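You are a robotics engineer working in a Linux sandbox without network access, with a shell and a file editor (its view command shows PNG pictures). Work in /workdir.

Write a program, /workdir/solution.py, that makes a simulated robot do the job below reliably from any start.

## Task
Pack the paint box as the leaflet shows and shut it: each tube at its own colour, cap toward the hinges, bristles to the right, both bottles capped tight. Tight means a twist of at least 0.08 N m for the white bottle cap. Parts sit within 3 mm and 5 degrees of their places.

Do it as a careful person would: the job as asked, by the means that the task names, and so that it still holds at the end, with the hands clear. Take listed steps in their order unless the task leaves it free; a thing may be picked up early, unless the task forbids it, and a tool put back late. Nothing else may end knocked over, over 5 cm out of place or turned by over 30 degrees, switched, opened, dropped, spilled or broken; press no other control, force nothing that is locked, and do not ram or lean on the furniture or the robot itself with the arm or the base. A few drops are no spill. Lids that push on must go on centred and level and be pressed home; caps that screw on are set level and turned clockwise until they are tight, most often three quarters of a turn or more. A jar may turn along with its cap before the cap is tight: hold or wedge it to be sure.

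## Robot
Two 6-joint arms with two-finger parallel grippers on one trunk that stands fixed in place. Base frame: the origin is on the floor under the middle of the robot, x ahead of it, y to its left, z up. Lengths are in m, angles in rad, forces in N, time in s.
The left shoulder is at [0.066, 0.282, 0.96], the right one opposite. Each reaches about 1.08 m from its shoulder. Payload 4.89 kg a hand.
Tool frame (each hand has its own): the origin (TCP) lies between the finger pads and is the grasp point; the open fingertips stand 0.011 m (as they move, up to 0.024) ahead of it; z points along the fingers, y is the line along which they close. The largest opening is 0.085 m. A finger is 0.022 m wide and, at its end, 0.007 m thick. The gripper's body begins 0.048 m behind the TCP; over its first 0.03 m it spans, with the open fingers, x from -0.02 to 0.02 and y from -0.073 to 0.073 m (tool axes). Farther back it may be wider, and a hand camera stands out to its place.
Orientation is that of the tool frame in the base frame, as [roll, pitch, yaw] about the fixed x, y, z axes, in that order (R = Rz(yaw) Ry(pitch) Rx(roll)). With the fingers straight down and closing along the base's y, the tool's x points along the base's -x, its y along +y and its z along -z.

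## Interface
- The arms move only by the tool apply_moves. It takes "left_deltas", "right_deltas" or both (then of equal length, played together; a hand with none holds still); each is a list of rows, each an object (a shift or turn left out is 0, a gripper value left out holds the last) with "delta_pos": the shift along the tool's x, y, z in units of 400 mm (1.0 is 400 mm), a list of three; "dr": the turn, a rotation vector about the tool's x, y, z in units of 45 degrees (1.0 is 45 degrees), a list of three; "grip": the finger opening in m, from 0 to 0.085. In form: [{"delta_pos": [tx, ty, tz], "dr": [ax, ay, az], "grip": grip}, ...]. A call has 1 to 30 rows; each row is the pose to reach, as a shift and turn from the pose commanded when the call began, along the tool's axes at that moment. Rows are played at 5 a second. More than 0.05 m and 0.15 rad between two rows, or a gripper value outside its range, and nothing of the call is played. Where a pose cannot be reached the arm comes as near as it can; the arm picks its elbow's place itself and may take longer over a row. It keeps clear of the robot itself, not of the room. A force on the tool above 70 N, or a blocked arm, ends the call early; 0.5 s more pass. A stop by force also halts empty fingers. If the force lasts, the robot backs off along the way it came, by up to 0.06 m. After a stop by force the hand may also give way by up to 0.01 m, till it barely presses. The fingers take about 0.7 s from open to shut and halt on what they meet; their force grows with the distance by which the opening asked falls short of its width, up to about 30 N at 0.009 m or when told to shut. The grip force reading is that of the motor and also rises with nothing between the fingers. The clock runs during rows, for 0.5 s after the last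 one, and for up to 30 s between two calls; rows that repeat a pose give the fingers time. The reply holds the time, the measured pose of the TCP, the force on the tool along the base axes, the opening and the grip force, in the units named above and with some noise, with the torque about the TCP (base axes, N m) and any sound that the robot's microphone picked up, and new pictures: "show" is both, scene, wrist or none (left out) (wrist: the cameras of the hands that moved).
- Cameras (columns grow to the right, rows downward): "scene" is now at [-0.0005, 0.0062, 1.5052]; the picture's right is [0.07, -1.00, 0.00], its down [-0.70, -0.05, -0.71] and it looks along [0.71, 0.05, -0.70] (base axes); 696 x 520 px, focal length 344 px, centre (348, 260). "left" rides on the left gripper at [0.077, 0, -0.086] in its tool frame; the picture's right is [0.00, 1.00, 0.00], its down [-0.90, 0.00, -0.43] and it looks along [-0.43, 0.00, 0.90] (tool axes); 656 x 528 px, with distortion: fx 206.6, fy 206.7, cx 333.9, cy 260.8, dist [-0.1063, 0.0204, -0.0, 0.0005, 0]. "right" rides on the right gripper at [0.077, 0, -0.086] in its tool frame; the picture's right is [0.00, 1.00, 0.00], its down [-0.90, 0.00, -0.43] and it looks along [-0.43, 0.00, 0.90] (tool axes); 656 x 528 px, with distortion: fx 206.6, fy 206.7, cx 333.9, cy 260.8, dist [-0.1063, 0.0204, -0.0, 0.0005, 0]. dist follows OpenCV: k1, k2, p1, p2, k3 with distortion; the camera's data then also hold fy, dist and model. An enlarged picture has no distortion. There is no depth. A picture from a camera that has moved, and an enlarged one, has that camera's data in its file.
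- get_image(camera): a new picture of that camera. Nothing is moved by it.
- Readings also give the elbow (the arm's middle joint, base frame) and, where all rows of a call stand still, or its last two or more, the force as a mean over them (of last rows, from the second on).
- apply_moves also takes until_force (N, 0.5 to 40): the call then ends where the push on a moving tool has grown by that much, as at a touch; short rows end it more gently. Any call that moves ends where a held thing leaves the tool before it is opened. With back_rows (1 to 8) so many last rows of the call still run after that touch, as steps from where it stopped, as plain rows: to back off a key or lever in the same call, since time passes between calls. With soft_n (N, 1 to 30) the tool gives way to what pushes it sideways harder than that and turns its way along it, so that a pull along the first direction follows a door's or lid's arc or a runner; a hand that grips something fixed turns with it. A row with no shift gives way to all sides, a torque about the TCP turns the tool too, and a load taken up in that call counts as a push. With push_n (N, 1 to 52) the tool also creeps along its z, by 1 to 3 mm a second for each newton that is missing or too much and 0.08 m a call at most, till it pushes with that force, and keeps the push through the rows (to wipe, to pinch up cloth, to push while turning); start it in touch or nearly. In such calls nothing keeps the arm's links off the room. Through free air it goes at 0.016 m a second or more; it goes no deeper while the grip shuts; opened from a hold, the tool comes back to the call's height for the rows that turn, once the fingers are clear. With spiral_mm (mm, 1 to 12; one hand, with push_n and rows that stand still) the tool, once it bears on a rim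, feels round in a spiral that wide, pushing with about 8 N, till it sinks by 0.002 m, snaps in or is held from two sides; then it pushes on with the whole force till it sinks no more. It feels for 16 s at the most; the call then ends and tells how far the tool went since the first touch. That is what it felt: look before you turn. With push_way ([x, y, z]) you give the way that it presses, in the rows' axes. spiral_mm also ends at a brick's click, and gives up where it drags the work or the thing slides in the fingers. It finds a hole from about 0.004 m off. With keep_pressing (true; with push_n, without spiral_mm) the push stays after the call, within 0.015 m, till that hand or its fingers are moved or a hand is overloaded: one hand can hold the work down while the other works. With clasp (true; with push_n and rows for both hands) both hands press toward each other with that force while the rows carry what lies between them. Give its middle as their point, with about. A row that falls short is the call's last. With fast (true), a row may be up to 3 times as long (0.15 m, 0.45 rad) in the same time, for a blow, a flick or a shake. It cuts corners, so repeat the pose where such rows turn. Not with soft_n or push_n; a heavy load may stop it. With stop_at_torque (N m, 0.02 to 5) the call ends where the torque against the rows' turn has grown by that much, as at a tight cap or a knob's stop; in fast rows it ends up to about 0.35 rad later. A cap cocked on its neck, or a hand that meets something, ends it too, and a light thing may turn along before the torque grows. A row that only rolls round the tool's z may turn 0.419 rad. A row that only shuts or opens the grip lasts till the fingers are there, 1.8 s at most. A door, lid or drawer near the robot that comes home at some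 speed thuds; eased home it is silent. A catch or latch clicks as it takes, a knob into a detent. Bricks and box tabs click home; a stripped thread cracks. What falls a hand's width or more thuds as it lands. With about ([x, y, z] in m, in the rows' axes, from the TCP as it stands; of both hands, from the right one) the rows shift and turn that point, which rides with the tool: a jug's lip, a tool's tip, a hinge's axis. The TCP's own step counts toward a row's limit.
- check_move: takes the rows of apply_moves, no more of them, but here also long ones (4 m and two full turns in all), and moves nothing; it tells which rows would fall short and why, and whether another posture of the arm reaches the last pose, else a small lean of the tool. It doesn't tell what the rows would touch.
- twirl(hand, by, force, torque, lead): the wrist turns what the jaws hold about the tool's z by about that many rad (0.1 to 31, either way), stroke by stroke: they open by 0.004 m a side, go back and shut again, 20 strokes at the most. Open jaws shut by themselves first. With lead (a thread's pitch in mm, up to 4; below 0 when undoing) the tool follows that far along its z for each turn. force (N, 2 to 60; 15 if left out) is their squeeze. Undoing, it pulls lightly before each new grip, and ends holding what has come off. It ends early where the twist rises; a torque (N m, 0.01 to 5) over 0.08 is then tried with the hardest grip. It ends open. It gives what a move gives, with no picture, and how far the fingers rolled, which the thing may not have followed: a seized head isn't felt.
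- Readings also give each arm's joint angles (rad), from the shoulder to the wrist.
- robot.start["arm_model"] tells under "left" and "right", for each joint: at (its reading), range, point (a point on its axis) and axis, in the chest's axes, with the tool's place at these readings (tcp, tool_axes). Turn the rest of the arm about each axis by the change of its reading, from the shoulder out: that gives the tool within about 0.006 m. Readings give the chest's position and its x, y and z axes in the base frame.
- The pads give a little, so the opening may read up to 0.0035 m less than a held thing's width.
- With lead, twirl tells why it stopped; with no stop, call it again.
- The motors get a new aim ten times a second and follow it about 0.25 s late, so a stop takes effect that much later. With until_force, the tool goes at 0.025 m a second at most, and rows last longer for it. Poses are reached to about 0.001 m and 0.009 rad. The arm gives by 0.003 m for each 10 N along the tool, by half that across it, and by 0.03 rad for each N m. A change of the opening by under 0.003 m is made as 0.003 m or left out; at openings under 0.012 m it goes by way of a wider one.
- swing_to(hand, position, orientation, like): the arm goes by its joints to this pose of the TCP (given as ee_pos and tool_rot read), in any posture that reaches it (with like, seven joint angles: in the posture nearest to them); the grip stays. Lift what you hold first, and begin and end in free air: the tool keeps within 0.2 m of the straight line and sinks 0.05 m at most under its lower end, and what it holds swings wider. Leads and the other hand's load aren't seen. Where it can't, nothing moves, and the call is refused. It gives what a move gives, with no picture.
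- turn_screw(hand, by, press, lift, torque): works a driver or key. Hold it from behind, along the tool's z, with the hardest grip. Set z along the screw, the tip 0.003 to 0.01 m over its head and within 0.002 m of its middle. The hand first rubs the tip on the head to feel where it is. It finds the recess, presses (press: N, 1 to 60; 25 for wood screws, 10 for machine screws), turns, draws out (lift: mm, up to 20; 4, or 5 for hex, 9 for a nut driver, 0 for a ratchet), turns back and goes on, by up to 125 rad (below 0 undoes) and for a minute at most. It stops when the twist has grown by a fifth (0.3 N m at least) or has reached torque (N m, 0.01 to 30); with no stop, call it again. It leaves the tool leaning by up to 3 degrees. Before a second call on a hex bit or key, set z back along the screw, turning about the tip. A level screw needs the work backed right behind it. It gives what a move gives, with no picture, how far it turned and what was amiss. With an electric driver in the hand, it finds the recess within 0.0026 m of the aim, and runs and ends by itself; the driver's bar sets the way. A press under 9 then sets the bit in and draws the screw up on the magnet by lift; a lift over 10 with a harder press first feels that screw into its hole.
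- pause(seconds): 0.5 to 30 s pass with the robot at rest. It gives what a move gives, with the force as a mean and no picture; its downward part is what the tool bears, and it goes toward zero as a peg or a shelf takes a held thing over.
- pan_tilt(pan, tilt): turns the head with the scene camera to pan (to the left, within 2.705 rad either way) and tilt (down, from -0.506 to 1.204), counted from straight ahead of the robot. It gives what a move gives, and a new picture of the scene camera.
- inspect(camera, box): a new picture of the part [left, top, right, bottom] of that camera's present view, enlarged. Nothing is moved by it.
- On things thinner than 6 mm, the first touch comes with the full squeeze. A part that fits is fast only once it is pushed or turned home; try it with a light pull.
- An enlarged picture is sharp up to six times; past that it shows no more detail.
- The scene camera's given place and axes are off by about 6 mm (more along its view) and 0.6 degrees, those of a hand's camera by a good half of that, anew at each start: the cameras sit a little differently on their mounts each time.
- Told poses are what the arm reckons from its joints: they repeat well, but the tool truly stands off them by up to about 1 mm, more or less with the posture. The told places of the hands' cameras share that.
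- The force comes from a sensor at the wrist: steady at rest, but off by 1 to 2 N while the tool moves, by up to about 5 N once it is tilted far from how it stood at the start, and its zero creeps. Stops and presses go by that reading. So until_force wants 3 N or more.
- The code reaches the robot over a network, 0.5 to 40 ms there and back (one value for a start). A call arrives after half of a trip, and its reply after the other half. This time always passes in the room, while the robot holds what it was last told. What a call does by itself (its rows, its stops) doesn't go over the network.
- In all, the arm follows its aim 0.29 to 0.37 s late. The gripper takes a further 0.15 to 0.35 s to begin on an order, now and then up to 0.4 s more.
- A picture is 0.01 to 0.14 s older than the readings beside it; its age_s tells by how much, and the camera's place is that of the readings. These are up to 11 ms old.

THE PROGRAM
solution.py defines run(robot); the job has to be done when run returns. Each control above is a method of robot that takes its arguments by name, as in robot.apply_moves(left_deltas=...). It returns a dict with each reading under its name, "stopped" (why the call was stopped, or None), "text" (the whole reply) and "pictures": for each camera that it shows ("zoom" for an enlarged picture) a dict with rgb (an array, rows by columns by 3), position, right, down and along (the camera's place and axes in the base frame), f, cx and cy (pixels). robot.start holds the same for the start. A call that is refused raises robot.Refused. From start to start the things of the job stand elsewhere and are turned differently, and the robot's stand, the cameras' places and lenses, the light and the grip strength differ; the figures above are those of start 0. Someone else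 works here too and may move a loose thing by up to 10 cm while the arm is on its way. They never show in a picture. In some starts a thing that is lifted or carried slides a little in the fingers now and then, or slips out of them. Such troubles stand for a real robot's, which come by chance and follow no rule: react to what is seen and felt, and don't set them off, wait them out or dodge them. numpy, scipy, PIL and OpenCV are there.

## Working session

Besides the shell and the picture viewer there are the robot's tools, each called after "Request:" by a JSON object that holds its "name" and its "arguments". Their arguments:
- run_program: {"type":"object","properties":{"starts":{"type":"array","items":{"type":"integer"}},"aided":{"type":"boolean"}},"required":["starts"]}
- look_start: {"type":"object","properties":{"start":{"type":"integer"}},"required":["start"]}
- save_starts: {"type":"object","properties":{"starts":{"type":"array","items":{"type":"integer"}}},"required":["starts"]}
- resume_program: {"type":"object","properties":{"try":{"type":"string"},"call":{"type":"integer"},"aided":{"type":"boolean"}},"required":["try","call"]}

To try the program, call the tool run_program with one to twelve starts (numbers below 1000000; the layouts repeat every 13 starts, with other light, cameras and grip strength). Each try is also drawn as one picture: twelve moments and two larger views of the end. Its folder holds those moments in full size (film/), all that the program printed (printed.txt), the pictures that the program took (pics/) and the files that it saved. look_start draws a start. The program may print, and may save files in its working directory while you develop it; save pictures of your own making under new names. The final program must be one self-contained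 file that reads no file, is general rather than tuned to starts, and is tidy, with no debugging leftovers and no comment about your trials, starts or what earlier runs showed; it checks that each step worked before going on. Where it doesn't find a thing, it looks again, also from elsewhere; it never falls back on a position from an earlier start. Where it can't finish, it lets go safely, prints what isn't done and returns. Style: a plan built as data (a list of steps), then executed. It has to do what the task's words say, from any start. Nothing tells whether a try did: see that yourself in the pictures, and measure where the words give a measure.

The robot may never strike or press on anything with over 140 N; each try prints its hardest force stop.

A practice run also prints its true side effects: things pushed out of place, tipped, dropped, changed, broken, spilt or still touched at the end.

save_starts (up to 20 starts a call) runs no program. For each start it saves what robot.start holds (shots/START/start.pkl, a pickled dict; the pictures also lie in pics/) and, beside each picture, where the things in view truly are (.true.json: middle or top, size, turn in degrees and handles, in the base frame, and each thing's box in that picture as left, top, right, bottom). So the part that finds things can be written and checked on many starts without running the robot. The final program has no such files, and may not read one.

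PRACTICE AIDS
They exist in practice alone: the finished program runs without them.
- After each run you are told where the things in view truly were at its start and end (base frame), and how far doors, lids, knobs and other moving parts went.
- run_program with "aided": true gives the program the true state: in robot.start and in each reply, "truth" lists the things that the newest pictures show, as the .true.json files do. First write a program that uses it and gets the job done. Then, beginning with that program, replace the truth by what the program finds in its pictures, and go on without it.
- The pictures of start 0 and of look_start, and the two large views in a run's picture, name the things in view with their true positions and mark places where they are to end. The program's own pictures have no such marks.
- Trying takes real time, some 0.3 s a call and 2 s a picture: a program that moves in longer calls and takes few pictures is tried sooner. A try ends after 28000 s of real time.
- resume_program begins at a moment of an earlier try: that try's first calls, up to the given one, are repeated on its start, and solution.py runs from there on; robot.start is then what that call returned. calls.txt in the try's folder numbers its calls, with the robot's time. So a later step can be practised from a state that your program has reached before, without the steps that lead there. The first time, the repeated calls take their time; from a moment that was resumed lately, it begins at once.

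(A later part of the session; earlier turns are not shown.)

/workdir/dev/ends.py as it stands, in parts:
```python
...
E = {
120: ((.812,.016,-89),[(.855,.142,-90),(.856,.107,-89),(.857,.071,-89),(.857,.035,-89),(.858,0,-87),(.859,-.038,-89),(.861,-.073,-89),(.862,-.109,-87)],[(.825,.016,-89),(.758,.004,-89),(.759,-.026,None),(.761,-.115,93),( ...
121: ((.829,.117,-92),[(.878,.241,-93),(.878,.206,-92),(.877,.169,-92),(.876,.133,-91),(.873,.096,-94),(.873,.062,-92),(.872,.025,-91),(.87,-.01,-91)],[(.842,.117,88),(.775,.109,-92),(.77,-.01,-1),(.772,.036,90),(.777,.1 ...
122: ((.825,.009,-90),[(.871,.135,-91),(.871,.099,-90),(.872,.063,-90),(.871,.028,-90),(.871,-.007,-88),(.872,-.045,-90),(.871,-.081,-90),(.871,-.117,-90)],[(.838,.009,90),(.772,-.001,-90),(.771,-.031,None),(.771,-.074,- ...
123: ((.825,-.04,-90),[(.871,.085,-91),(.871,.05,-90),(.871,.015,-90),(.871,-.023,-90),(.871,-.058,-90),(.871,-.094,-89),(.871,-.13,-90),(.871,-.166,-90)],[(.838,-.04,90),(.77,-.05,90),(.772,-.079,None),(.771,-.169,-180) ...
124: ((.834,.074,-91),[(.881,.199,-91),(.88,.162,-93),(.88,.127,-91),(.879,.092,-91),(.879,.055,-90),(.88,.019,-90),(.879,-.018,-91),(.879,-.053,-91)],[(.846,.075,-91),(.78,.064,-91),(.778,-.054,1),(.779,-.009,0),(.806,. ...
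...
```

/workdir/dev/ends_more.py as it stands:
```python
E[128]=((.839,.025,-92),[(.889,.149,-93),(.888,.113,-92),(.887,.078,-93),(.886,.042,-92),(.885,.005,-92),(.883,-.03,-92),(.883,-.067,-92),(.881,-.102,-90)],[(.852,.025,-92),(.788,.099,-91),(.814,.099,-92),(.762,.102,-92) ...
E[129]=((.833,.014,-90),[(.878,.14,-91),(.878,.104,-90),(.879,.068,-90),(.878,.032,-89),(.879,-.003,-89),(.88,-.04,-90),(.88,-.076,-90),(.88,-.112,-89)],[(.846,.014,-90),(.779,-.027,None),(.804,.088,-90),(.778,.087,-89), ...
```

Request:
{"name": "run_program", "arguments": {"starts": [133,135,137,138,140,142,143,144]}}

```text
start 133: the program ran to its end; ended at 922 s after 588 calls; force stops 0; side effects: none; picture: runs/057_start133/film.png
truly, at the start (base frame, m): walnut paint box middle [0.813, 0.015, 0.771], turned -88.0 degrees; small white paint tube middle [0.864, 0.354, 0.758], turned -83.0 degrees; small yellow paint tube middle [0.726, 0.289, 0.758], turned -83.0 degrees; small ochre paint tube middle [0.867, 0.232, 0.758], turned -88.0 degrees; small orange paint tube middle [0.722, 0.41, 0.758], turned -93.0 degrees; small crimson paint tube middle [0.865, 0.292, 0.758], turned -93.0 degrees; small violet paint tube middle [0.727, 0.228, 0.758], turned -93.0 degrees; small blue paint tube middle [0.724, 0.35, 0.758], turned -88.0 degrees; small umber paint tube middle [0.862, 0.414, 0.758], turned -88.0 degrees; tube keeper bar middle [0.665, 0.011, 0.759], turned -88.0 degrees; box divider middle [0.904, -0.378, 0.767], turned -88.0 degrees; box dipper middle [0.612, -0.262, 0.756], turned -89.0 degrees; square medium bottle middle [0.924, -0.197, 0.777], turned -88.0 degrees; square medium bottle middle [0.967, -0.28, 0.777], turned 13.0 degrees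; short black brush middle [0.692, -0.294, 0.768], turned -88.0 degrees; short black brush middle [0.732, -0.293, 0.768], turned -88.0 degrees
truly, at the end (base frame, m): walnut paint box middle [0.813, 0.014, 0.771], turned -88.0 degrees; small white paint tube middle [0.855, 0.14, 0.764], turned -89.0 degrees; small yellow paint tube middle [0.857, 0.106, 0.764], turned -88.0 degrees; small ochre paint tube middle [0.857, 0.068, 0.764], turned -88.0 degrees; small orange paint tube middle [0.858, 0.033, 0.764], turned -88.0 degrees; small crimson paint tube middle [0.86, -0.001, 0.764], turned -86.0 degrees; small violet paint tube middle [0.861, -0.04, 0.764], turned -88.0 degrees; small blue paint tube middle [0.862, -0.075, 0.764], turned -88.0 degrees; small umber paint tube middle [0.863, -0.111, 0.764], turned -87.0 degrees; tube keeper bar middle [0.826, 0.015, 0.781], turned -88.0 degrees; box divider middle [0.759, 0.002, 0.773], turned -88.0 degrees; box dipper middle [0.761, -0.028, 0.773], turned -100.0 degrees; square medium bottle middle [0.762, -0.071, 0.783], turned -86.0 degrees; short black brush middle [0.757, 0.085, 0.782], turned -89.0 degrees; short black brush middle [0.73, 0.084, 0.782], turned -88.0 degrees; short black brush middle [0.782, 0.087, 0.783], turned -89.0 degrees
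the fingers did not close on the dipper
the dipper is not where it was

start 135: the program ran to its end; ended at 820 s after 530 calls; force stops 0; side effects: none; picture: runs/057_start135/film.png
truly, at the start (base frame, m): walnut paint box middle [0.825, 0.01, 0.771], turned -90.0 degrees; small white paint tube middle [0.886, 0.347, 0.758], turned -85.0 degrees; small yellow paint tube middle [0.746, 0.286, 0.758], turned -85.0 degrees; small ochre paint tube middle [0.886, 0.225, 0.758], turned -90.0 degrees; small orange paint tube middle [0.746, 0.408, 0.758], turned -95.0 degrees; small crimson paint tube middle [0.886, 0.286, 0.758], turned -95.0 degrees; small violet paint tube middle [0.746, 0.225, 0.758], turned -95.0 degrees; small blue paint tube middle [0.746, 0.347, 0.758], turned -90.0 degrees; small umber paint tube middle [0.886, 0.408, 0.758], turned -90.0 degrees; tube keeper bar middle [0.677, 0.01, 0.759], turned -90.0 degrees; box divider middle [0.905, -0.385, 0.767], turned -90.0 degrees; box dipper middle [0.894, -0.315, 0.767], turned -178.0 degrees; square medium bottle middle [0.93, -0.205, 0.777], turned -90.0 degrees; square medium bottle middle [1.012, -0.347, 0.765], turned -135.0 degrees; short black brush middle [0.695, -0.295, 0.768], turned -90.0 degrees; short black brush middle [0.735, -0.295, 0.768], turned -90.0 degrees
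truly, at the end (base frame, m): walnut paint box middle [0.825, 0.01, 0.771], turned -90.0 degrees; small white paint tube middle [0.87, 0.135, 0.764], turned -91.0 degrees; small yellow paint tube middle [0.871, 0.1, 0.764], turned -90.0 degrees; small ochre paint tube middle [0.87, 0.064, 0.764], turned -89.0 degrees; small orange paint tube middle [0.87, 0.027, 0.764], turned -92.0 degrees; small crimson paint tube middle [0.871, -0.008, 0.764], turned -90.0 degrees; small violet paint tube middle [0.871, -0.044, 0.764], turned -90.0 degrees; small blue paint tube middle [0.871, -0.081, 0.764], turned -91.0 degrees; small umber paint tube middle [0.871, -0.116, 0.764], turned -89.0 degrees; tube keeper bar middle [0.837, 0.01, 0.781], turned 90.0 degrees; box divider middle [0.77, 0.0, 0.773], turned -90.0 degrees; box dipper middle [0.772, -0.03, 0.773], turned 122.0 degrees; square medium bottle middle [0.771, -0.073, 0.783], turned -89.0 degrees; square medium bottle middle [0.771, -0.119, 0.783], turned -88.0 degrees; short black brush middle [0.745, 0.083, 0.782], turned -90.0 degrees; short black brush middle [0.771, 0.082, 0.782], turned -90.0 degrees

start 137: the program ran to its end; ended at 935 s after 567 calls; force stops 0; side effects: none; picture: runs/057_start137/film.png
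truly, at the start (base frame, m): walnut paint box middle [0.834, 0.073, 0.771], turned -91.0 degrees; small white paint tube middle [0.898, 0.41, 0.758], turned -86.0 degrees; small yellow paint tube middle [0.757, 0.35, 0.758], turned -86.0 degrees; small ochre paint tube middle [0.896, 0.287, 0.758], turned -91.0 degrees; small orange paint tube middle [0.758, 0.472, 0.758], turned -96.0 degrees; small crimson paint tube middle [0.897, 0.348, 0.758], turned -96.0 degrees; small violet paint tube middle [0.756, 0.289, 0.758], turned -96.0 degrees; small blue paint tube middle [0.758, 0.411, 0.758], turned -91.0 degrees; small umber paint tube middle [0.898, 0.47, 0.758], turned -91.0 degrees; tube keeper bar middle [0.645, 0.195, 0.746], turned 93.0 degrees; box divider middle [0.91, -0.323, 0.767], turned -91.0 degrees; box dipper middle [0.967, -0.248, 0.767], turned -90.0 degrees; square medium bottle middle [0.937, -0.143, 0.777], turned -91.0 degrees; square medium bottle middle [0.912, -0.229, 0.777], turned -121.0 degrees; short black brush middle [0.701, -0.231, 0.768], turned -91.0 degrees; short black brush middle [0.741, -0.231, 0.768], turned -91.0 degrees
truly, at the end (base frame, m): walnut paint box middle [0.834, 0.073, 0.771], turned -91.0 degrees; small white paint tube middle [0.88, 0.199, 0.764], turned -90.0 degrees; small yellow paint tube middle [0.881, 0.163, 0.764], turned -91.0 degrees; small ochre paint tube middle [0.881, 0.127, 0.764], turned -91.0 degrees; small orange paint tube middle [0.88, 0.09, 0.764], turned -91.0 degrees; small crimson paint tube middle [0.879, 0.055, 0.764], turned -91.0 degrees; small violet paint tube middle [0.879, 0.018, 0.764], turned -91.0 degrees; small blue paint tube middle [0.879, -0.017, 0.764],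 turned -91.0 degrees; small umber paint tube middle [0.879, -0.053, 0.764], turned -91.0 degrees; tube keeper bar middle [0.847, 0.073, 0.781], turned -91.0 degrees; box divider middle [0.779, 0.063, 0.773], turned -91.0 degrees; box dipper middle [0.779, 0.034, 0.773], turned -30.0 degrees; square medium bottle middle [0.779, -0.009, 0.783], turned 1.0 degrees; short black brush middle [0.806, 0.147, 0.783], turned -90.0 degrees; short black brush middle [0.781, 0.146, 0.782], turned -90.0 degrees; short black brush middle [0.754, 0.148, 0.782], turned -91.0 degrees

start 138: the program ran to its end; ended at 1398 s after 783 calls; force stops 0; side effects: none; picture: runs/057_start138/film.png
truly, at the start (base frame, m): walnut paint box middle [0.848, 0.098, 0.771], turned 93.0 degrees; small white paint tube middle [0.899, 0.448, 0.758], turned -86.0 degrees; small yellow paint tube middle [0.758, 0.39, 0.758], turned -86.0 degrees; small ochre paint tube middle [0.896, 0.326, 0.758], turned -91.0 degrees; small orange paint tube middle [0.76, 0.512, 0.758], turned -96.0 degrees; small crimson paint tube middle [0.898, 0.387, 0.758], turned -96.0 degrees; small violet paint tube middle [0.756, 0.329, 0.758], turned -96.0 degrees; small blue paint tube middle [0.759, 0.451, 0.758], turned -91.0 degrees; small umber paint tube middle [0.9, 0.509, 0.758], turned -91.0 degrees; tube keeper bar middle [0.683, 0.116, 0.759], turned -91.0 degrees; box divider middle [0.901, -0.285, 0.767], turned -91.0 degrees; box dipper middle [0.895, -0.23, 0.767], turned -27.0 degrees; square medium bottle middle [1.03, -0.096, 0.756], turned -65.0 degrees; square medium bottle middle [0.908, -0.168, 0.777], turned 158.0 degrees; short black brush middle [0.694, -0.19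, 0.768], turned -91.0 degrees; short black brush middle [0.734, -0.191, 0.768], turned -91.0 degrees
truly, at the end (base frame, m): walnut paint box middle [0.837, 0.112, 0.771], turned -92.0 degrees; small white paint tube middle [0.888, 0.236, 0.764], turned -93.0 degrees; small yellow paint tube middle [0.886, 0.2, 0.764], turned -92.0 degrees; small ochre paint tube middle [0.885, 0.164, 0.764], turned -92.0 degrees; small orange paint tube middle [0.884, 0.13, 0.764], turned -91.0 degrees; small crimson paint tube middle [0.882, 0.092, 0.764], turned -92.0 degrees; small violet paint tube middle [0.882, 0.057, 0.764], turned -92.0 degrees; small blue paint tube middle [0.88, 0.02, 0.764], turned -92.0 degrees; small umber paint tube middle [0.878, -0.014, 0.764], turned -90.0 degrees; tube keeper bar middle [0.85, 0.112, 0.781], turned -92.0 degrees; square medium bottle middle [0.778, -0.015, 0.783], turned 0.0 degrees; short black brush middle [0.812, 0.187, 0.783], turned -92.0 degrees; short black brush middle [0.786, 0.186, 0.782], turned -92.0 degrees
the right arm was stopped: stopped in row 6 (right hand): the held thing left the tool; the commanded pose is now the measured one
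the cap is not where it was
the right arm was stopped: stopped in row 5 (right hand): the held thing left the tool; the commanded pose is now the measured one
the right arm was stopped: stopped in row 7 (right hand): the held thing left the tool; the commanded pose is now the measured one

start 140: the program ran to its end; ended at 904 s after 579 calls; force stops 0; side effects: none; picture: runs/057_start140/film.png
truly, at the start (base frame, m): walnut paint box middle [0.795, -0.066, 0.771], turned -95.0 degrees; small white paint tube middle [0.883, 0.265, 0.758], turned -90.0 degrees; small yellow paint tube middle [0.738, 0.216, 0.758], turned -90.0 degrees; small ochre paint tube middle [0.873, 0.144, 0.758], turned -95.0 degrees; small orange paint tube middle [0.748, 0.337, 0.758], turned -100.0 degrees; small crimson paint tube middle [0.878, 0.204, 0.758], turned -100.0 degrees; small violet paint tube middle [0.733, 0.155, 0.758], turned -100.0 degrees; small blue paint tube middle [0.743, 0.277, 0.758], turned -95.0 degrees; small umber paint tube middle [0.888, 0.326, 0.758], turned -95.0 degrees; tube keeper bar middle [0.648, -0.054, 0.759], turned -95.0 degrees; box divider middle [0.843, -0.466, 0.767], turned -95.0 degrees; box dipper middle [0.844, -0.391, 0.767], turned -93.0 degrees; square medium bottle middle [0.925, -0.273, 0.777], turned -130.0 degrees; square medium bottle middle [0.972, -0.35, 0.756], turned -68.0 degrees; short black brush middle [0.641, -0.359, 0.768], turned -95.0 degrees; short black brush middle [0.681, -0.362, 0.768], turned -95.0 degrees
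truly, at the end (base frame, m): walnut paint box middle [0.794, -0.065, 0.771], turned -95.0 degrees; small white paint tube middle [0.85, 0.055, 0.764], turned -98.0 degrees; small yellow paint tube middle [0.848, 0.021, 0.764], turned -95.0 degrees; small ochre paint tube middle [0.846, -0.015, 0.764], turned -95.0 degrees; small orange paint tube middle [0.842, -0.051, 0.764], turned -95.0 degrees; small crimson paint tube middle [0.839, -0.087, 0.764], turned -95.0 degrees; small violet paint tube middle [0.836, -0.123, 0.764], turned -94.0 degrees; small blue paint tube middle [0.833, -0.159, 0.764], turned -95.0 degrees; small umber paint tube middle [0.831, -0.195, 0.764], turned -94.0 degrees; tube keeper bar middle [0.807, -0.066, 0.781], turned -95.0 degrees; box divider middle [0.74, -0.071, 0.773], turned -95.0 degrees; box dipper middle [0.738, -0.101, 0.773], turned -33.0 degrees; square medium bottle middle [0.734, -0.144, 0.783], turned -93.0 degrees; square medium bottle middle [0.73, -0.19, 0.783], turned 176.0 degrees; short black brush middle [0.773, 0.01, 0.782], turned -95.0 degrees; short black brush middle [0.721, 0.015, 0.782], turned -95.0 degrees

start 142: the program ran to its end; ended at 1018 s after 633 calls; force stops 0; side effects: none; picture: runs/057_start142/film.png
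truly, at the start (base frame, m): walnut paint box middle [0.868, -0.008, 0.771], turned 91.0 degrees; small white paint tube middle [0.89, 0.351, 0.758], turned -85.0 degrees; small yellow paint tube middle [0.75, 0.29, 0.758], turned -85.0 degrees; small ochre paint tube middle [0.89, 0.229, 0.758], turned -90.0 degrees; small orange paint tube middle [0.749, 0.412, 0.758], turned -95.0 degrees; small crimson paint tube middle [0.89, 0.29, 0.758], turned -95.0 degrees; small violet paint tube middle [0.75, 0.229, 0.758], turned -95.0 degrees; small blue paint tube middle [0.75, 0.351, 0.758], turned -90.0 degrees; small umber paint tube middle [0.889, 0.412, 0.758], turned -90.0 degrees; tube keeper bar middle [0.649, -0.002, 0.756], turned 74.0 degrees; box divider middle [0.911, -0.381, 0.767], turned -90.0 degrees; box dipper middle [0.621, -0.328, 0.755], turned 67.0 degrees; square medium bottle middle [0.935, -0.201, 0.777], turned -90.0 degrees; square medium bottle middle [0.948, -0.304, 0.777], turned 52.0 degrees; short black brush middle [0.7, -0.291, 0.768], turned -90.0 degrees; short black brush middle [0.74, -0.291, 0.768], turned -90.0 degrees
truly, at the end (base frame, m): walnut paint box middle [0.834, 0.013, 0.771], turned -90.0 degrees; small white paint tube middle [0.879, 0.14, 0.764], turned -91.0 degrees; small yellow paint tube middle [0.88, 0.103, 0.764], turned -90.0 degrees; small ochre paint tube middle [0.879, 0.068, 0.764], turned -90.0 degrees; small orange paint tube middle [0.88, 0.031, 0.764], turned -90.0 degrees; small crimson paint tube middle [0.88, -0.005, 0.764], turned -90.0 degrees; small violet paint tube middle [0.88, -0.041, 0.764], turned -90.0 degrees; small blue paint tube middle [0.881, -0.077, 0.764], turned -89.0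 degrees; small umber paint tube middle [0.88, -0.113, 0.764], turned -90.0 degrees; tube keeper bar middle [0.847, 0.013, 0.781], turned 90.0 degrees; box dipper middle [0.78, -0.027, 0.773], turned 13.0 degrees; short black brush middle [0.78, 0.087, 0.783], turned -90.0 degrees; short black brush middle [0.805, 0.087, 0.782], turned -90.0 degrees; short black brush middle [0.754, 0.087, 0.783], turned -90.0 degrees

start 143: the program ran to its end; ended at 817 s after 532 calls; force stops 0; side effects: none; picture: runs/057_start143/film.png
truly, at the start (base frame, m): walnut paint box middle [0.829, 0.086, 0.771], turned -93.0 degrees; small white paint tube middle [0.909, 0.419, 0.758], turned -88.0 degrees; small yellow paint tube middle [0.766, 0.366, 0.758], turned -88.0 degrees; small ochre paint tube middle [0.902, 0.297, 0.758], turned -93.0 degrees; small orange paint tube middle [0.773, 0.488, 0.758], turned -98.0 degrees; small crimson paint tube middle [0.905, 0.358, 0.758], turned -98.0 degrees; small violet paint tube middle [0.762, 0.305, 0.758], turned -98.0 degrees; small blue paint tube middle [0.769, 0.427, 0.758], turned -93.0 degrees; small umber paint tube middle [0.913, 0.48, 0.758], turned -93.0 degrees; tube keeper bar middle [0.654, 0.077, 0.757], turned -82.0 degrees; box divider middle [0.886, -0.313, 0.767], turned -93.0 degrees; box dipper middle [0.815, -0.402, 0.755], turned 122.0 degrees; square medium bottle middle [0.921, -0.135, 0.777], turned -93.0 degrees; square medium bottle middle [0.958, -0.206, 0.777], turned -133.0 degrees; short black brush middle [0.681, -0.211, 0.768], turned -93.0 degrees; short black brush middle [0.721, -0.213, 0.768], turned -93.0 degrees
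truly, at the end (base frame, m): walnut paint box middle [0.829, 0.086, 0.771], turned -93.0 degrees; small white paint tube middle [0.882, 0.208, 0.764], turned -94.0 degrees; small yellow paint tube middle [0.881, 0.174, 0.764], turned -92.0 degrees; small ochre paint tube middle [0.877, 0.137, 0.764], turned -94.0 degrees; small orange paint tube middle [0.876, 0.101, 0.764], turned -94.0 degrees; small crimson paint tube middle [0.874, 0.065, 0.764], turned -95.0 degrees; small violet paint tube middle [0.872, 0.029, 0.764], turned -94.0 degrees; small blue paint tube middle [0.87, -0.006, 0.764], turned -92.0 degrees; small umber paint tube middle [0.867, -0.042, 0.764], turned -92.0 degrees; tube keeper bar middle [0.842, 0.086, 0.781], turned 87.0 degrees; box divider middle [0.774, 0.079, 0.773], turned -94.0 degrees; box dipper middle [0.773, 0.049, 0.773], turned -176.0 degrees; square medium bottle middle [0.767, -0.039, 0.783], turned -92.0 degrees; square medium bottle middle [0.77, 0.006, 0.783], turned -93.0 degrees; short black brush middle [0.779, 0.162, 0.782], turned -94.0 degrees; short black brush middle [0.752, 0.163, 0.782], turned -94.0 degrees

start 144: the program ran to its end; ended at 1185 s after 691 calls; force stops 0; side effects: none; picture: runs/057_start144/film.png
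truly, at the start (base frame, m): walnut paint box middle [0.822, 0.012, 0.771], turned -91.0 degrees; small white paint tube middle [0.891, 0.347, 0.758], turned -86.0 degrees; small yellow paint tube middle [0.75, 0.29, 0.758], turned -86.0 degrees; small ochre paint tube middle [0.888, 0.225, 0.758], turned -91.0 degrees; small orange paint tube middle [0.753, 0.412, 0.758], turned -96.0 degrees; small crimson paint tube middle [0.89, 0.286, 0.758], turned -96.0 degrees; small violet paint tube middle [0.748, 0.229, 0.758], turned -96.0 degrees; small blue paint tube middle [0.751, 0.351, 0.758], turned -91.0 degrees; small umber paint tube middle [0.909, 0.46, 0.746], turned 105.0 degrees; tube keeper bar middle [0.663, 0.101, 0.759], turned -93.0 degrees; box divider middle [0.893, -0.385, 0.767], turned -91.0 degrees; box dipper middle [0.936, -0.472, 0.755], turned 53.0 degrees; square medium bottle middle [0.902, -0.219, 0.777], turned -121.0 degrees; square medium bottle middle [0.91, -0.324, 0.777], turned -166.0 degrees; short black brush middle [0.685, -0.29, 0.768], turned -91.0 degrees; short black brush middle [0.725, -0.291, 0.768], turned -91.0 degrees
truly, at the end (base frame, m): walnut paint box middle [0.822, 0.012, 0.771], turned -91.0 degrees; small white paint tube middle [0.872, 0.136, 0.764], turned -93.0 degrees; small yellow paint tube middle [0.871, 0.101, 0.764], turned -92.0 degrees; small ochre paint tube middle [0.869, 0.064, 0.764], turned -92.0 degrees; small orange paint tube middle [0.868, 0.029, 0.764], turned -92.0 degrees; small crimson paint tube middle [0.868, -0.008, 0.764], turned -93.0 degrees; small violet paint tube middle [0.868, -0.043, 0.764], turned -90.0 degrees; small blue paint tube middle [0.866, -0.079, 0.764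], turned -91.0 degrees; small umber paint tube middle [0.865, -0.115, 0.764], turned -91.0 degrees; tube keeper bar middle [0.835, 0.012, 0.781], turned -91.0 degrees; box divider middle [0.768, 0.003, 0.773], turned -92.0 degrees; box dipper middle [0.768, -0.026, 0.773], turned 111.0 degrees; square medium bottle middle [0.765, -0.116, 0.783], turned 0.0 degrees; square medium bottle middle [0.766, -0.07, 0.783], turned -90.0 degrees; short black brush middle [0.796, 0.085, 0.782], turned -91.0 degrees; short black brush middle [0.744, 0.088, 0.783], turned -91.0 degrees
there is no way to move the umber tube
there is no way to move the umber tube
there is no way to move the umber tube
there is no way to move the umber tube
```

```bash
cd /workdir && cat >> dev/ends_more.py <<'E'
E[130]=((.828,.086,-93),[(.88,.209,-94),(.879,.173,-92),(.877,.137,-93)],[(.841,.086,87),(.774,.079,-93),(.772,.049,None),(.767,-.04,-92),(.77,.006,-92),(.752,.163,-93),(.778,.161,-94),(.804,.16,-93)])
E[132]=((.824,.01,-90),[(.87,.134,-92),(.871,.1,-90),(.871,.064,-90),(.871,.027,-90),(.871,-.008,-90),(.87,-.043,-89),(.871,-.082,-90),(.871,-.116,-89)],[(.838,.011,90),(.77,0,-90),(.77,-.029,None),(.77,-.073,91),(.77,-.119,91),(.771,.083,-90),(.744,.083,-90)])
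E[133]=((.813,.014,-88),[(.855,.14,-89),(.857,.106,-88),(.857,.068,-88),(.858,.033,-88),(.86,-.001,-86),(.861,-.04,-88),(.862,-.075,-88),(.863,-.111,-87)],[(.826,.015,-88),(.759,.002,-88),(.761,-.028,None),(.762,-.071,-86),(.757,.085,-89),(.73,.084,-88),(.782,.087,-89)])
E[135]=((.825,.01,-90),[(.87,.135,-91),(.871,.1,-90),(.87,.064,-89),(.87,.027,-92),(.871,-.008,-90),(.871,-.044,-90),(.871,-.081,-91),(.871,-.116,-89)],[(.837,.01,90),(.77,0,-90),(.772,-.03,None),(.771,-.073,-89),(.771,-.119,-88),(.745,.083,-90),(.771,.082,-90)])
E[137]=((.834,.073,-91),[(.88,.199,-90),(.881,.163,-91),(.881,.127,-91),(.88,.09,-91),(.879,.055,-91),(.879,.018,-91),(.879,-.017,-91),(.879,-.053,-91)],[(.847,.073,-91),(.779,.063,-91),(.779,.034,None),(.779,-.009,1),(.806,.147,-90),(.781,.146,-90),(.754,.148,-91)])
E[138]=((.837,.112,-92),[(.888,.236,-93),(.886,.2,-92),(.885,.164,-92),(.884,.13,-91),(.882,.092,-92),(.882,.057,-92),(.88,.02,-92),(.878,-.014,-90)],[(.85,.112,-92),(.778,-.015,0),(.812,.187,-92),(.786,.186,-92)])
E[140]=((.794,-.065,-95),[(.85,.055,-98),(.848,.021,-95),(.846,-.015,-95),(.842,-.051,-95),(.839,-.087,-95),(.836,-.123,-94),(.833,-.159,-95),(.831,-.195,-94)],[(.807,-.066,-95),(.74,-.071,-95),(.738,-.101,None),(.734,-.144,-93),(.73,-.19,176),(.773,.01,-95),(.721,.015,-95)])
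E[142]=((.834,.013,-90),[(.879,.14,-91),(.88,.103,-90),(.879,.068,-90),(.88,.031,-90),(.88,-.005,-90),(.88,-.041,-90),(.881,-.077,-89),(.88,-.113,-90)],[(.847,.013,90),(.78,-.027,None),(.78,.087,-90),(.805,.087,-90),(.754,.087,-90)])
E[143]=((.829,.086,-93),[(.882,.208,-94),(.881,.174,-92),(.877,.137,-94),(.876,.101,-94),(.874,.065,-95),(.872,.029,-94),(.87,-.006,-92),(.867,-.042,-92)],[(.842,.086,87),(.774,.079,-94),(.773,.049,None),(.767,-.039,-92),(.77,.006,-93),(.779,.162,-94),(.752,.163,-94)])
E[144]=((.822,.012,-91),[(.872,.136,-93),(.871,.101,-92),(.869,.064,-92),(.868,.029,-92),(.868,-.008,-93),(.868,-.043,-90),(.866,-.079,-91),(.865,-.115,-91)],[(.835,.012,-91),(.768,.003,-92),(.768,-.026,None),(.765,-.116,0),(.766,-.07,-90),(.796,.085,-91),(.744,.088,-91)])
E
python dev/ends.py 130; timeout 500 python dev/t92.py 130 132 133 135 137 138 140 142 143 144 | grep -v "box support"; md5sum solution.py
```

```text
130 listed 11 worst place bru 1.7 mm worst turn t0 1 deg
132 listed 15 worst place t0 2.9 mm worst turn t0 2 deg
133 listed 15 worst place t0 2.4 mm worst turn t4 2 deg
135 listed 15 worst place t0 2.3 mm worst turn t3 2 deg
137 listed 15 worst place t0 2.5 mm worst turn bot 2 deg
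138 listed 12 worst place t7 2.5 mm worst turn t7 2 deg
140 listed 15 worst place t0 2.7 mm worst turn t0 3 deg
142 listed 13 worst place t2 1.4 mm worst turn t0 1 deg
143 listed 15 worst place t0 2.3 mm worst turn t4 2 deg
144 listed 15 worst place t0 2.6 mm worst turn t0 2 deg
130 violet tube 2.0 | umber tube 1.6 | cap 1.6  || brushes [0.6, 0.7, 0.4] caps [1.0, 1.6] worst turn white tube 1.9 min support 0.51
132 white tube 3.0 | blue tube 2.0 | cap 1.9  || brushes [0.4, 0.7, 0.8] caps [1.3, 1.9] worst turn white tube 1.8 min support 0.50
133 crimson tube 2.2 | white tube 1.9 | keeper bar 1.9  || brushes [0.9, 0.4, 0.6] caps [1.7, 1.7] worst turn cap 2.1 min support 0.52
135 cap 1.9 | cap 1.6 | white tube 1.5  || brushes [0.7, 0.9, 0.7] caps [1.6, 1.9] worst turn cap 2.0 min support 0.52
137 cap 2.0 | divider 1.3 | brush 1.2  || brushes [0.5, 1.2, 1.1] caps [1.1, 2.0] worst turn umber tube 2.1 min support 0.47
138 umber tube 2.3 | orange tube 2.2 | white tube 1.8  || brushes [0.8, 1.0, 0.4] caps [1.2, 1.7] worst turn cap 1.7 min support 0.54
140 white tube 2.5 | cap 1.9 | cap 1.6  || brushes [0.5, 1.3, 0.4] caps [1.6, 1.9] worst turn white tube 2.9 min support 0.52
142 cap 1.9 | cap 1.6 | keeper bar 1.3  || brushes [1.1, 0.8, 0.7] caps [1.6, 1.9] worst turn umber tube 2.1 min support 0.44
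143 white tube 2.2 | cap 1.6 | umber tube 1.6  || brushes [1.0, 0.8, 1.4] caps [0.9, 1.6] worst turn yellow tube 1.7 min support 0.52
3f3f32b8c8dafabba5168a9609863047  solution.pyTraceback (most recent call last):
  File "/workdir/dev/t92.py", line 26, in <module>
    w=[v.among(S.case()+S.loose(p)) for v in views]; T=S.nearby(w,p,box@q.pose,RESTING); d=inv(box@q.pose)@T
                                                       ~~~~~~~~^^^^^^^^^^^^^^^^^^^^^^^^
  File "/workdir/tmp/all.py", line 1250, in nearby
    fits = [fit(views, part.shape, U, doubt, 1.5 * MM) for U in (self.nudged(views, part, T), T)]
            ~~~^^^^^^^^^^^^^^^^^^^^^^^^^^^^^^^^^^^^^^^
  File "/workdir/tmp/all.py", line 604, in fit
    points, planes, levels, weights = map(np.concatenate, (points, planes, levels, weights))
    ^^^^^^^^^^^^^^^^^^^^^^^^^^^^^^^
ValueError: need at least one array to concatenate
```

Request:
{"name": "run_program", "arguments": {"starts": [134,136,139,141]}}

```text
start 134: the program ran to its end; ended at 895 s after 545 calls; force stops 0; side effects: none; picture: runs/058_start134/film.png
truly, at the start (base frame, m): walnut paint box middle [0.829, 0.116, 0.771], turned -92.0 degrees; small white paint tube middle [0.9, 0.451, 0.758], turned -87.0 degrees; small yellow paint tube middle [0.758, 0.395, 0.758], turned -87.0 degrees; small ochre paint tube middle [0.896, 0.329, 0.758], turned -92.0 degrees; small orange paint tube middle [0.762, 0.517, 0.758], turned -97.0 degrees; small crimson paint tube middle [0.898, 0.39, 0.758], turned -97.0 degrees; small violet paint tube middle [0.756, 0.334, 0.758], turned -97.0 degrees; small blue paint tube middle [0.76, 0.456, 0.758], turned -92.0 degrees; small umber paint tube middle [0.902, 0.512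, 0.758], turned -92.0 degrees; tube keeper bar middle [0.67, 0.103, 0.759], turned 81.0 degrees; box divider middle [0.896, -0.281, 0.767], turned -92.0 degrees; box dipper middle [0.61, -0.232, 0.755], turned 35.0 degrees; square medium bottle middle [0.927, -0.102, 0.777], turned -92.0 degrees; square medium bottle middle [0.924, -0.18, 0.777], turned 17.0 degrees; short black brush middle [0.689, -0.184, 0.768], turned -92.0 degrees; short black brush middle [0.729, -0.186, 0.768], turned -92.0 degrees
truly, at the end (base frame, m): walnut paint box middle [0.827, 0.117, 0.771], turned -92.0 degrees; small white paint tube middle [0.877, 0.241, 0.764], turned -94.0 degrees; small yellow paint tube middle [0.876, 0.205, 0.764], turned -92.0 degrees; small ochre paint tube middle [0.875, 0.169, 0.764], turned -92.0 degrees; small orange paint tube middle [0.874, 0.135, 0.764], turned -91.0 degrees; small crimson paint tube middle [0.873, 0.097, 0.764], turned -92.0 degrees; small violet paint tube middle [0.871, 0.061, 0.764], turned -92.0 degrees; small blue paint tube middle [0.87, 0.026, 0.764], turned -92.0 degrees; small umber paint tube middle [0.869, -0.011, 0.764], turned -92.0 degrees; tube keeper bar middle [0.84, 0.117, 0.781], turned 88.0 degrees; box divider middle [0.773, 0.109, 0.773], turned -92.0 degrees; box dipper middle [0.772, 0.08, 0.773], turned 94.0 degrees; square medium bottle middle [0.768, -0.01, 0.783], turned -91.0 degrees; square medium bottle middle [0.77, 0.036, 0.783], turned 89.0 degrees; short black brush middle [0.802, 0.191, 0.782], turned -92.0 degrees; short black brush middle [0.776, 0.192, 0.782], turned -93.0 degrees

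start 136: the program ran to its end; ended at 875 s after 549 calls; force stops 0; side effects: none; picture: runs/058_start136/film.png
truly, at the start (base frame, m): walnut paint box middle [0.825, -0.04, 0.771], turned -90.0 degrees; small white paint tube middle [0.886, 0.297, 0.758], turned -85.0 degrees; small yellow paint tube middle [0.746, 0.236, 0.758], turned -85.0 degrees; small ochre paint tube middle [0.886, 0.175, 0.758], turned -90.0 degrees; small orange paint tube middle [0.746, 0.358, 0.758], turned -95.0 degrees; small crimson paint tube middle [0.886, 0.236, 0.758], turned -95.0 degrees; small violet paint tube middle [0.746, 0.175, 0.758], turned -95.0 degrees; small blue paint tube middle [0.746, 0.297, 0.758], turned -90.0 degrees; small umber paint tube middle [0.886, 0.358, 0.758], turned -90.0 degrees; tube keeper bar middle [0.677, -0.04, 0.759], turned -90.0 degrees; box divider middle [0.905, -0.435, 0.767], turned -90.0 degrees; box dipper middle [0.639, -0.342, 0.755], turned 178.0 degrees; square medium bottle middle [0.945, -0.246, 0.777], turned -38.0 degrees; square medium bottle middle [0.957, -0.394, 0.777], turned 46.0 degrees; short black brush middle [0.695, -0.345, 0.768], turned -90.0 degrees; short black brush middle [0.735, -0.345, 0.768], turned -90.0 degrees
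truly, at the end (base frame, m): walnut paint box middle [0.824, -0.041, 0.771], turned -90.0 degrees; small white paint tube middle [0.869, 0.084, 0.764], turned -91.0 degrees; small yellow paint tube middle [0.869, 0.049, 0.764], turned -90.0 degrees; small ochre paint tube middle [0.869, 0.014, 0.764], turned -89.0 degrees; small orange paint tube middle [0.87, -0.022, 0.764], turned -89.0 degrees; small crimson paint tube middle [0.87, -0.058, 0.764], turned -89.0 degrees; small violet paint tube middle [0.87, -0.094, 0.764], turned -90.0 degrees; small blue paint tube middle [0.871, -0.131, 0.764], turned -90.0 degrees; small umber paint tube middle [0.87, -0.167, 0.764], turned -89.0 degrees; tube keeper bar middle [0.837, -0.041, 0.781], turned -90.0 degrees; box divider middle [0.769, -0.051, 0.773], turned -90.0 degrees; box dipper middle [0.771, -0.081, 0.773], turned 118.0 degrees; square medium bottle middle [0.77, -0.17, 0.783], turned -178.0 degrees; square medium bottle middle [0.77, -0.124, 0.783], turned 2.0 degrees; short black brush middle [0.769, 0.032, 0.782], turned -90.0 degrees; short black brush middle [0.795, 0.032, 0.783], turned -90.0 degrees
the right arm was stopped: stopped in row 3 (right hand): the held thing left the tool; the commanded pose is now the measured one

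start 139: the program ran to its end; ended at 855 s after 539 calls; force stops 0; side effects: none; picture: runs/058_start139/film.png
truly, at the start (base frame, m): walnut paint box middle [0.834, 0.009, 0.771], turned -91.0 degrees; small white paint tube middle [0.902, 0.344, 0.758], turned -86.0 degrees; small yellow paint tube middle [0.761, 0.286, 0.758], turned -86.0 degrees; small ochre paint tube middle [0.899, 0.222, 0.758], turned -91.0 degrees; small orange paint tube middle [0.763, 0.408, 0.758], turned -96.0 degrees; small crimson paint tube middle [0.901, 0.283, 0.758], turned -96.0 degrees; small violet paint tube middle [0.759, 0.225, 0.758], turned -96.0 degrees; small blue paint tube middle [0.762, 0.347, 0.758], turned -91.0 degrees; small umber paint tube middle [0.903, 0.405, 0.758], turned -91.0 degrees; tube keeper bar middle [0.66, -0.029, 0.757], turned -102.0 degrees; box divider middle [0.906, -0.388, 0.767], turned -91.0 degrees; box dipper middle [0.807, -0.439, 0.76], turned 24.0 degrees; square medium bottle middle [0.935, -0.208, 0.777], turned -91.0 degrees; square medium bottle middle [0.974, -0.279, 0.777], turned -34.0 degrees; short black brush middle [0.698, -0.293, 0.768], turned -91.0 degrees; short black brush middle [0.738, -0.294, 0.768], turned -91.0 degrees
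truly, at the end (base frame, m): walnut paint box middle [0.834, 0.009, 0.771], turned -91.0 degrees; small white paint tube middle [0.882, 0.134, 0.764], turned -92.0 degrees; small yellow paint tube middle [0.882, 0.097, 0.764], turned -92.0 degrees; small ochre paint tube middle [0.881, 0.061, 0.764], turned -91.0 degrees; small orange paint tube middle [0.881, 0.026, 0.764], turned -91.0 degrees; small crimson paint tube middle [0.88, -0.01, 0.764], turned -91.0 degrees; small violet paint tube middle [0.879, -0.046, 0.764], turned -91.0 degrees; small blue paint tube middle [0.879, -0.082, 0.764], turned -92.0 degrees; small umber paint tube middle [0.877, -0.118, 0.764], turned -90.0 degrees; tube keeper bar middle [0.847, 0.009, 0.781], turned 89.0 degrees; box divider middle [0.781, -0.001, 0.773], turned -91.0 degrees; box dipper middle [0.779, -0.031, 0.773], turned 25.0 degrees; square medium bottle middle [0.778, -0.119, 0.783], turned -90.0 degrees; square medium bottle middle [0.778, -0.073, 0.783], turned 90.0 degrees; short black brush middle [0.808, 0.082, 0.782], turned -91.0 degrees; short black brush middle [0.782, 0.083, 0.782], turned -92.0 degrees

start 141: the program ran to its end; ended at 1381 s after 810 calls; force stops 0; side effects: none; picture: runs/058_start141/film.png
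truly, at the start (base frame, m): walnut paint box middle [0.871, 0.023, 0.771], turned 87.0 degrees; small white paint tube middle [0.9, 0.361, 0.758], turned -86.0 degrees; small yellow paint tube middle [0.759, 0.302, 0.758], turned -86.0 degrees; small ochre paint tube middle [0.898, 0.239, 0.758], turned -91.0 degrees; small orange paint tube middle [0.761, 0.424, 0.758], turned -96.0 degrees; small crimson paint tube middle [0.899, 0.299, 0.758], turned -96.0 degrees; small violet paint tube middle [0.758, 0.241, 0.758], turned -96.0 degrees; small blue paint tube middle [0.76, 0.363, 0.758], turned -91.0 degrees; small umber paint tube middle [0.901, 0.422, 0.758], turned -91.0 degrees; tube keeper bar middle [0.686, 0.027, 0.759], turned -91.0 degrees; box divider middle [0.907, -0.372, 0.767], turned -91.0 degrees; box dipper middle [0.937, -0.317, 0.767], turned -96.0 degrees; square medium bottle middle [0.91, -0.2, 0.777], turned -76.0 degrees; square medium bottle middle [0.934, -0.252, 0.777], turned -91.0 degrees; short black brush middle [0.699, -0.278, 0.768], turned -91.0 degrees; short black brush middle [0.739, -0.279, 0.768], turned -91.0 degrees
truly, at the end (base frame, m): walnut paint box middle [0.839, 0.024, 0.771], turned -91.0 degrees; small white paint tube middle [0.888, 0.15, 0.764], turned -91.0 degrees; small yellow paint tube middle [0.887, 0.113, 0.764], turned -91.0 degrees; small ochre paint tube middle [0.886, 0.077, 0.764], turned -92.0 degrees; small orange paint tube middle [0.886, 0.043, 0.764], turned -89.0 degrees; small crimson paint tube middle [0.884, 0.005, 0.764], turned -91.0 degrees; small violet paint tube middle [0.884, -0.031, 0.764], turned -91.0 degrees; small blue paint tube middle [0.883, -0.067, 0.764],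 turned -91.0 degrees; small umber paint tube middle [0.883, -0.103, 0.764], turned -91.0 degrees; tube keeper bar middle [0.852, 0.024, 0.781], turned 89.0 degrees; short black brush middle [0.813, 0.097, 0.782], turned -91.0 degrees; short black brush middle [0.787, 0.097, 0.782], turned -91.0 degrees; short black brush middle [0.76, 0.099, 0.782], turned -92.0 degrees
the keeper bar is not where it was
there is no way to move the keeper bar
the keeper bar is not where it was
the keeper bar is not where it was
```

```bash
cd /workdir && md5sum solution.py tmp/tidy_v3.py && ls && ls -d */ | head -50 && cat dev/fin.py | head -60 && cat dev/seq.py
```

```text
3f3f32b8c8dafabba5168a9609863047  solution.py
3f3f32b8c8dafabba5168a9609863047  tmp/tidy_v3.py
dev
pics
runs
shots
solution.py
src
start0
tmp
dev/
pics/
runs/
shots/
src/
start0/
tmp/
import cv2,numpy as np,sys,glob
sys.path.insert(0,'dev')
def sheet(items,out,cols,sc):
    ims=[]
    for run,n in items:
        im=cv2.imread(f'runs/{run}/pics/{n:03d}_zoom.png')[::-1,::-1].copy()
        im=cv2.resize(im,(int(656*sc),int(528*sc)),interpolation=cv2.INTER_AREA); cv2.putText(im,run[-3:],(4,20),0,.7,(0,255,0),2); ims.append(im)
    while len(ims)%cols: ims.append(ims[0]*0)
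    cv2.imwrite(out,np.vstack([np.hstack(ims[i:i+cols]) for i in range(0,len(ims),cols)]))
R=['052_start%d'%s for s in range(120,128)]+['053_start128','053_start129']
if __name__=='__main__':
    mid=[597,605,568,638,606,725,646,572,675,706]; lid=[613,621,584,653,623,742,663,588,690,721]
    sheet(list(zip(R,mid))[:6],'tmp/a.png',3,1); sheet(list(zip(R,mid))[6:],'tmp/b.png',2,1); sheet(list(zip(R,lid)),'tmp/c.png',4,.65)
# list the pictures of a tidy run with time, camera position
import sys,glob,json,re
run=sys.argv[1]; lo,hi=float(sys.argv[2]),float(sys.argv[3])
calls=[l.split() for l in open(f'/workdir/runs/{run}/calls.txt') if l[0].isdigit()]
ins=[c for c in calls if c[3]=='inspect']; pics=sorted(glob.glob(f'/workdir/runs/{run}/pics/*_zoom.json'))
for c,p in zip(ins,pics):
    if lo<=float(c[1])<=hi:
        d=json.load(open(p)); print('%s@%s/%s(%.2f,%.2f,%.2f)'%(re.findall(r'(\d+)_zoom',p)[0],c[0],c[1][:-2],*d['position']),end=' ')
print()
```

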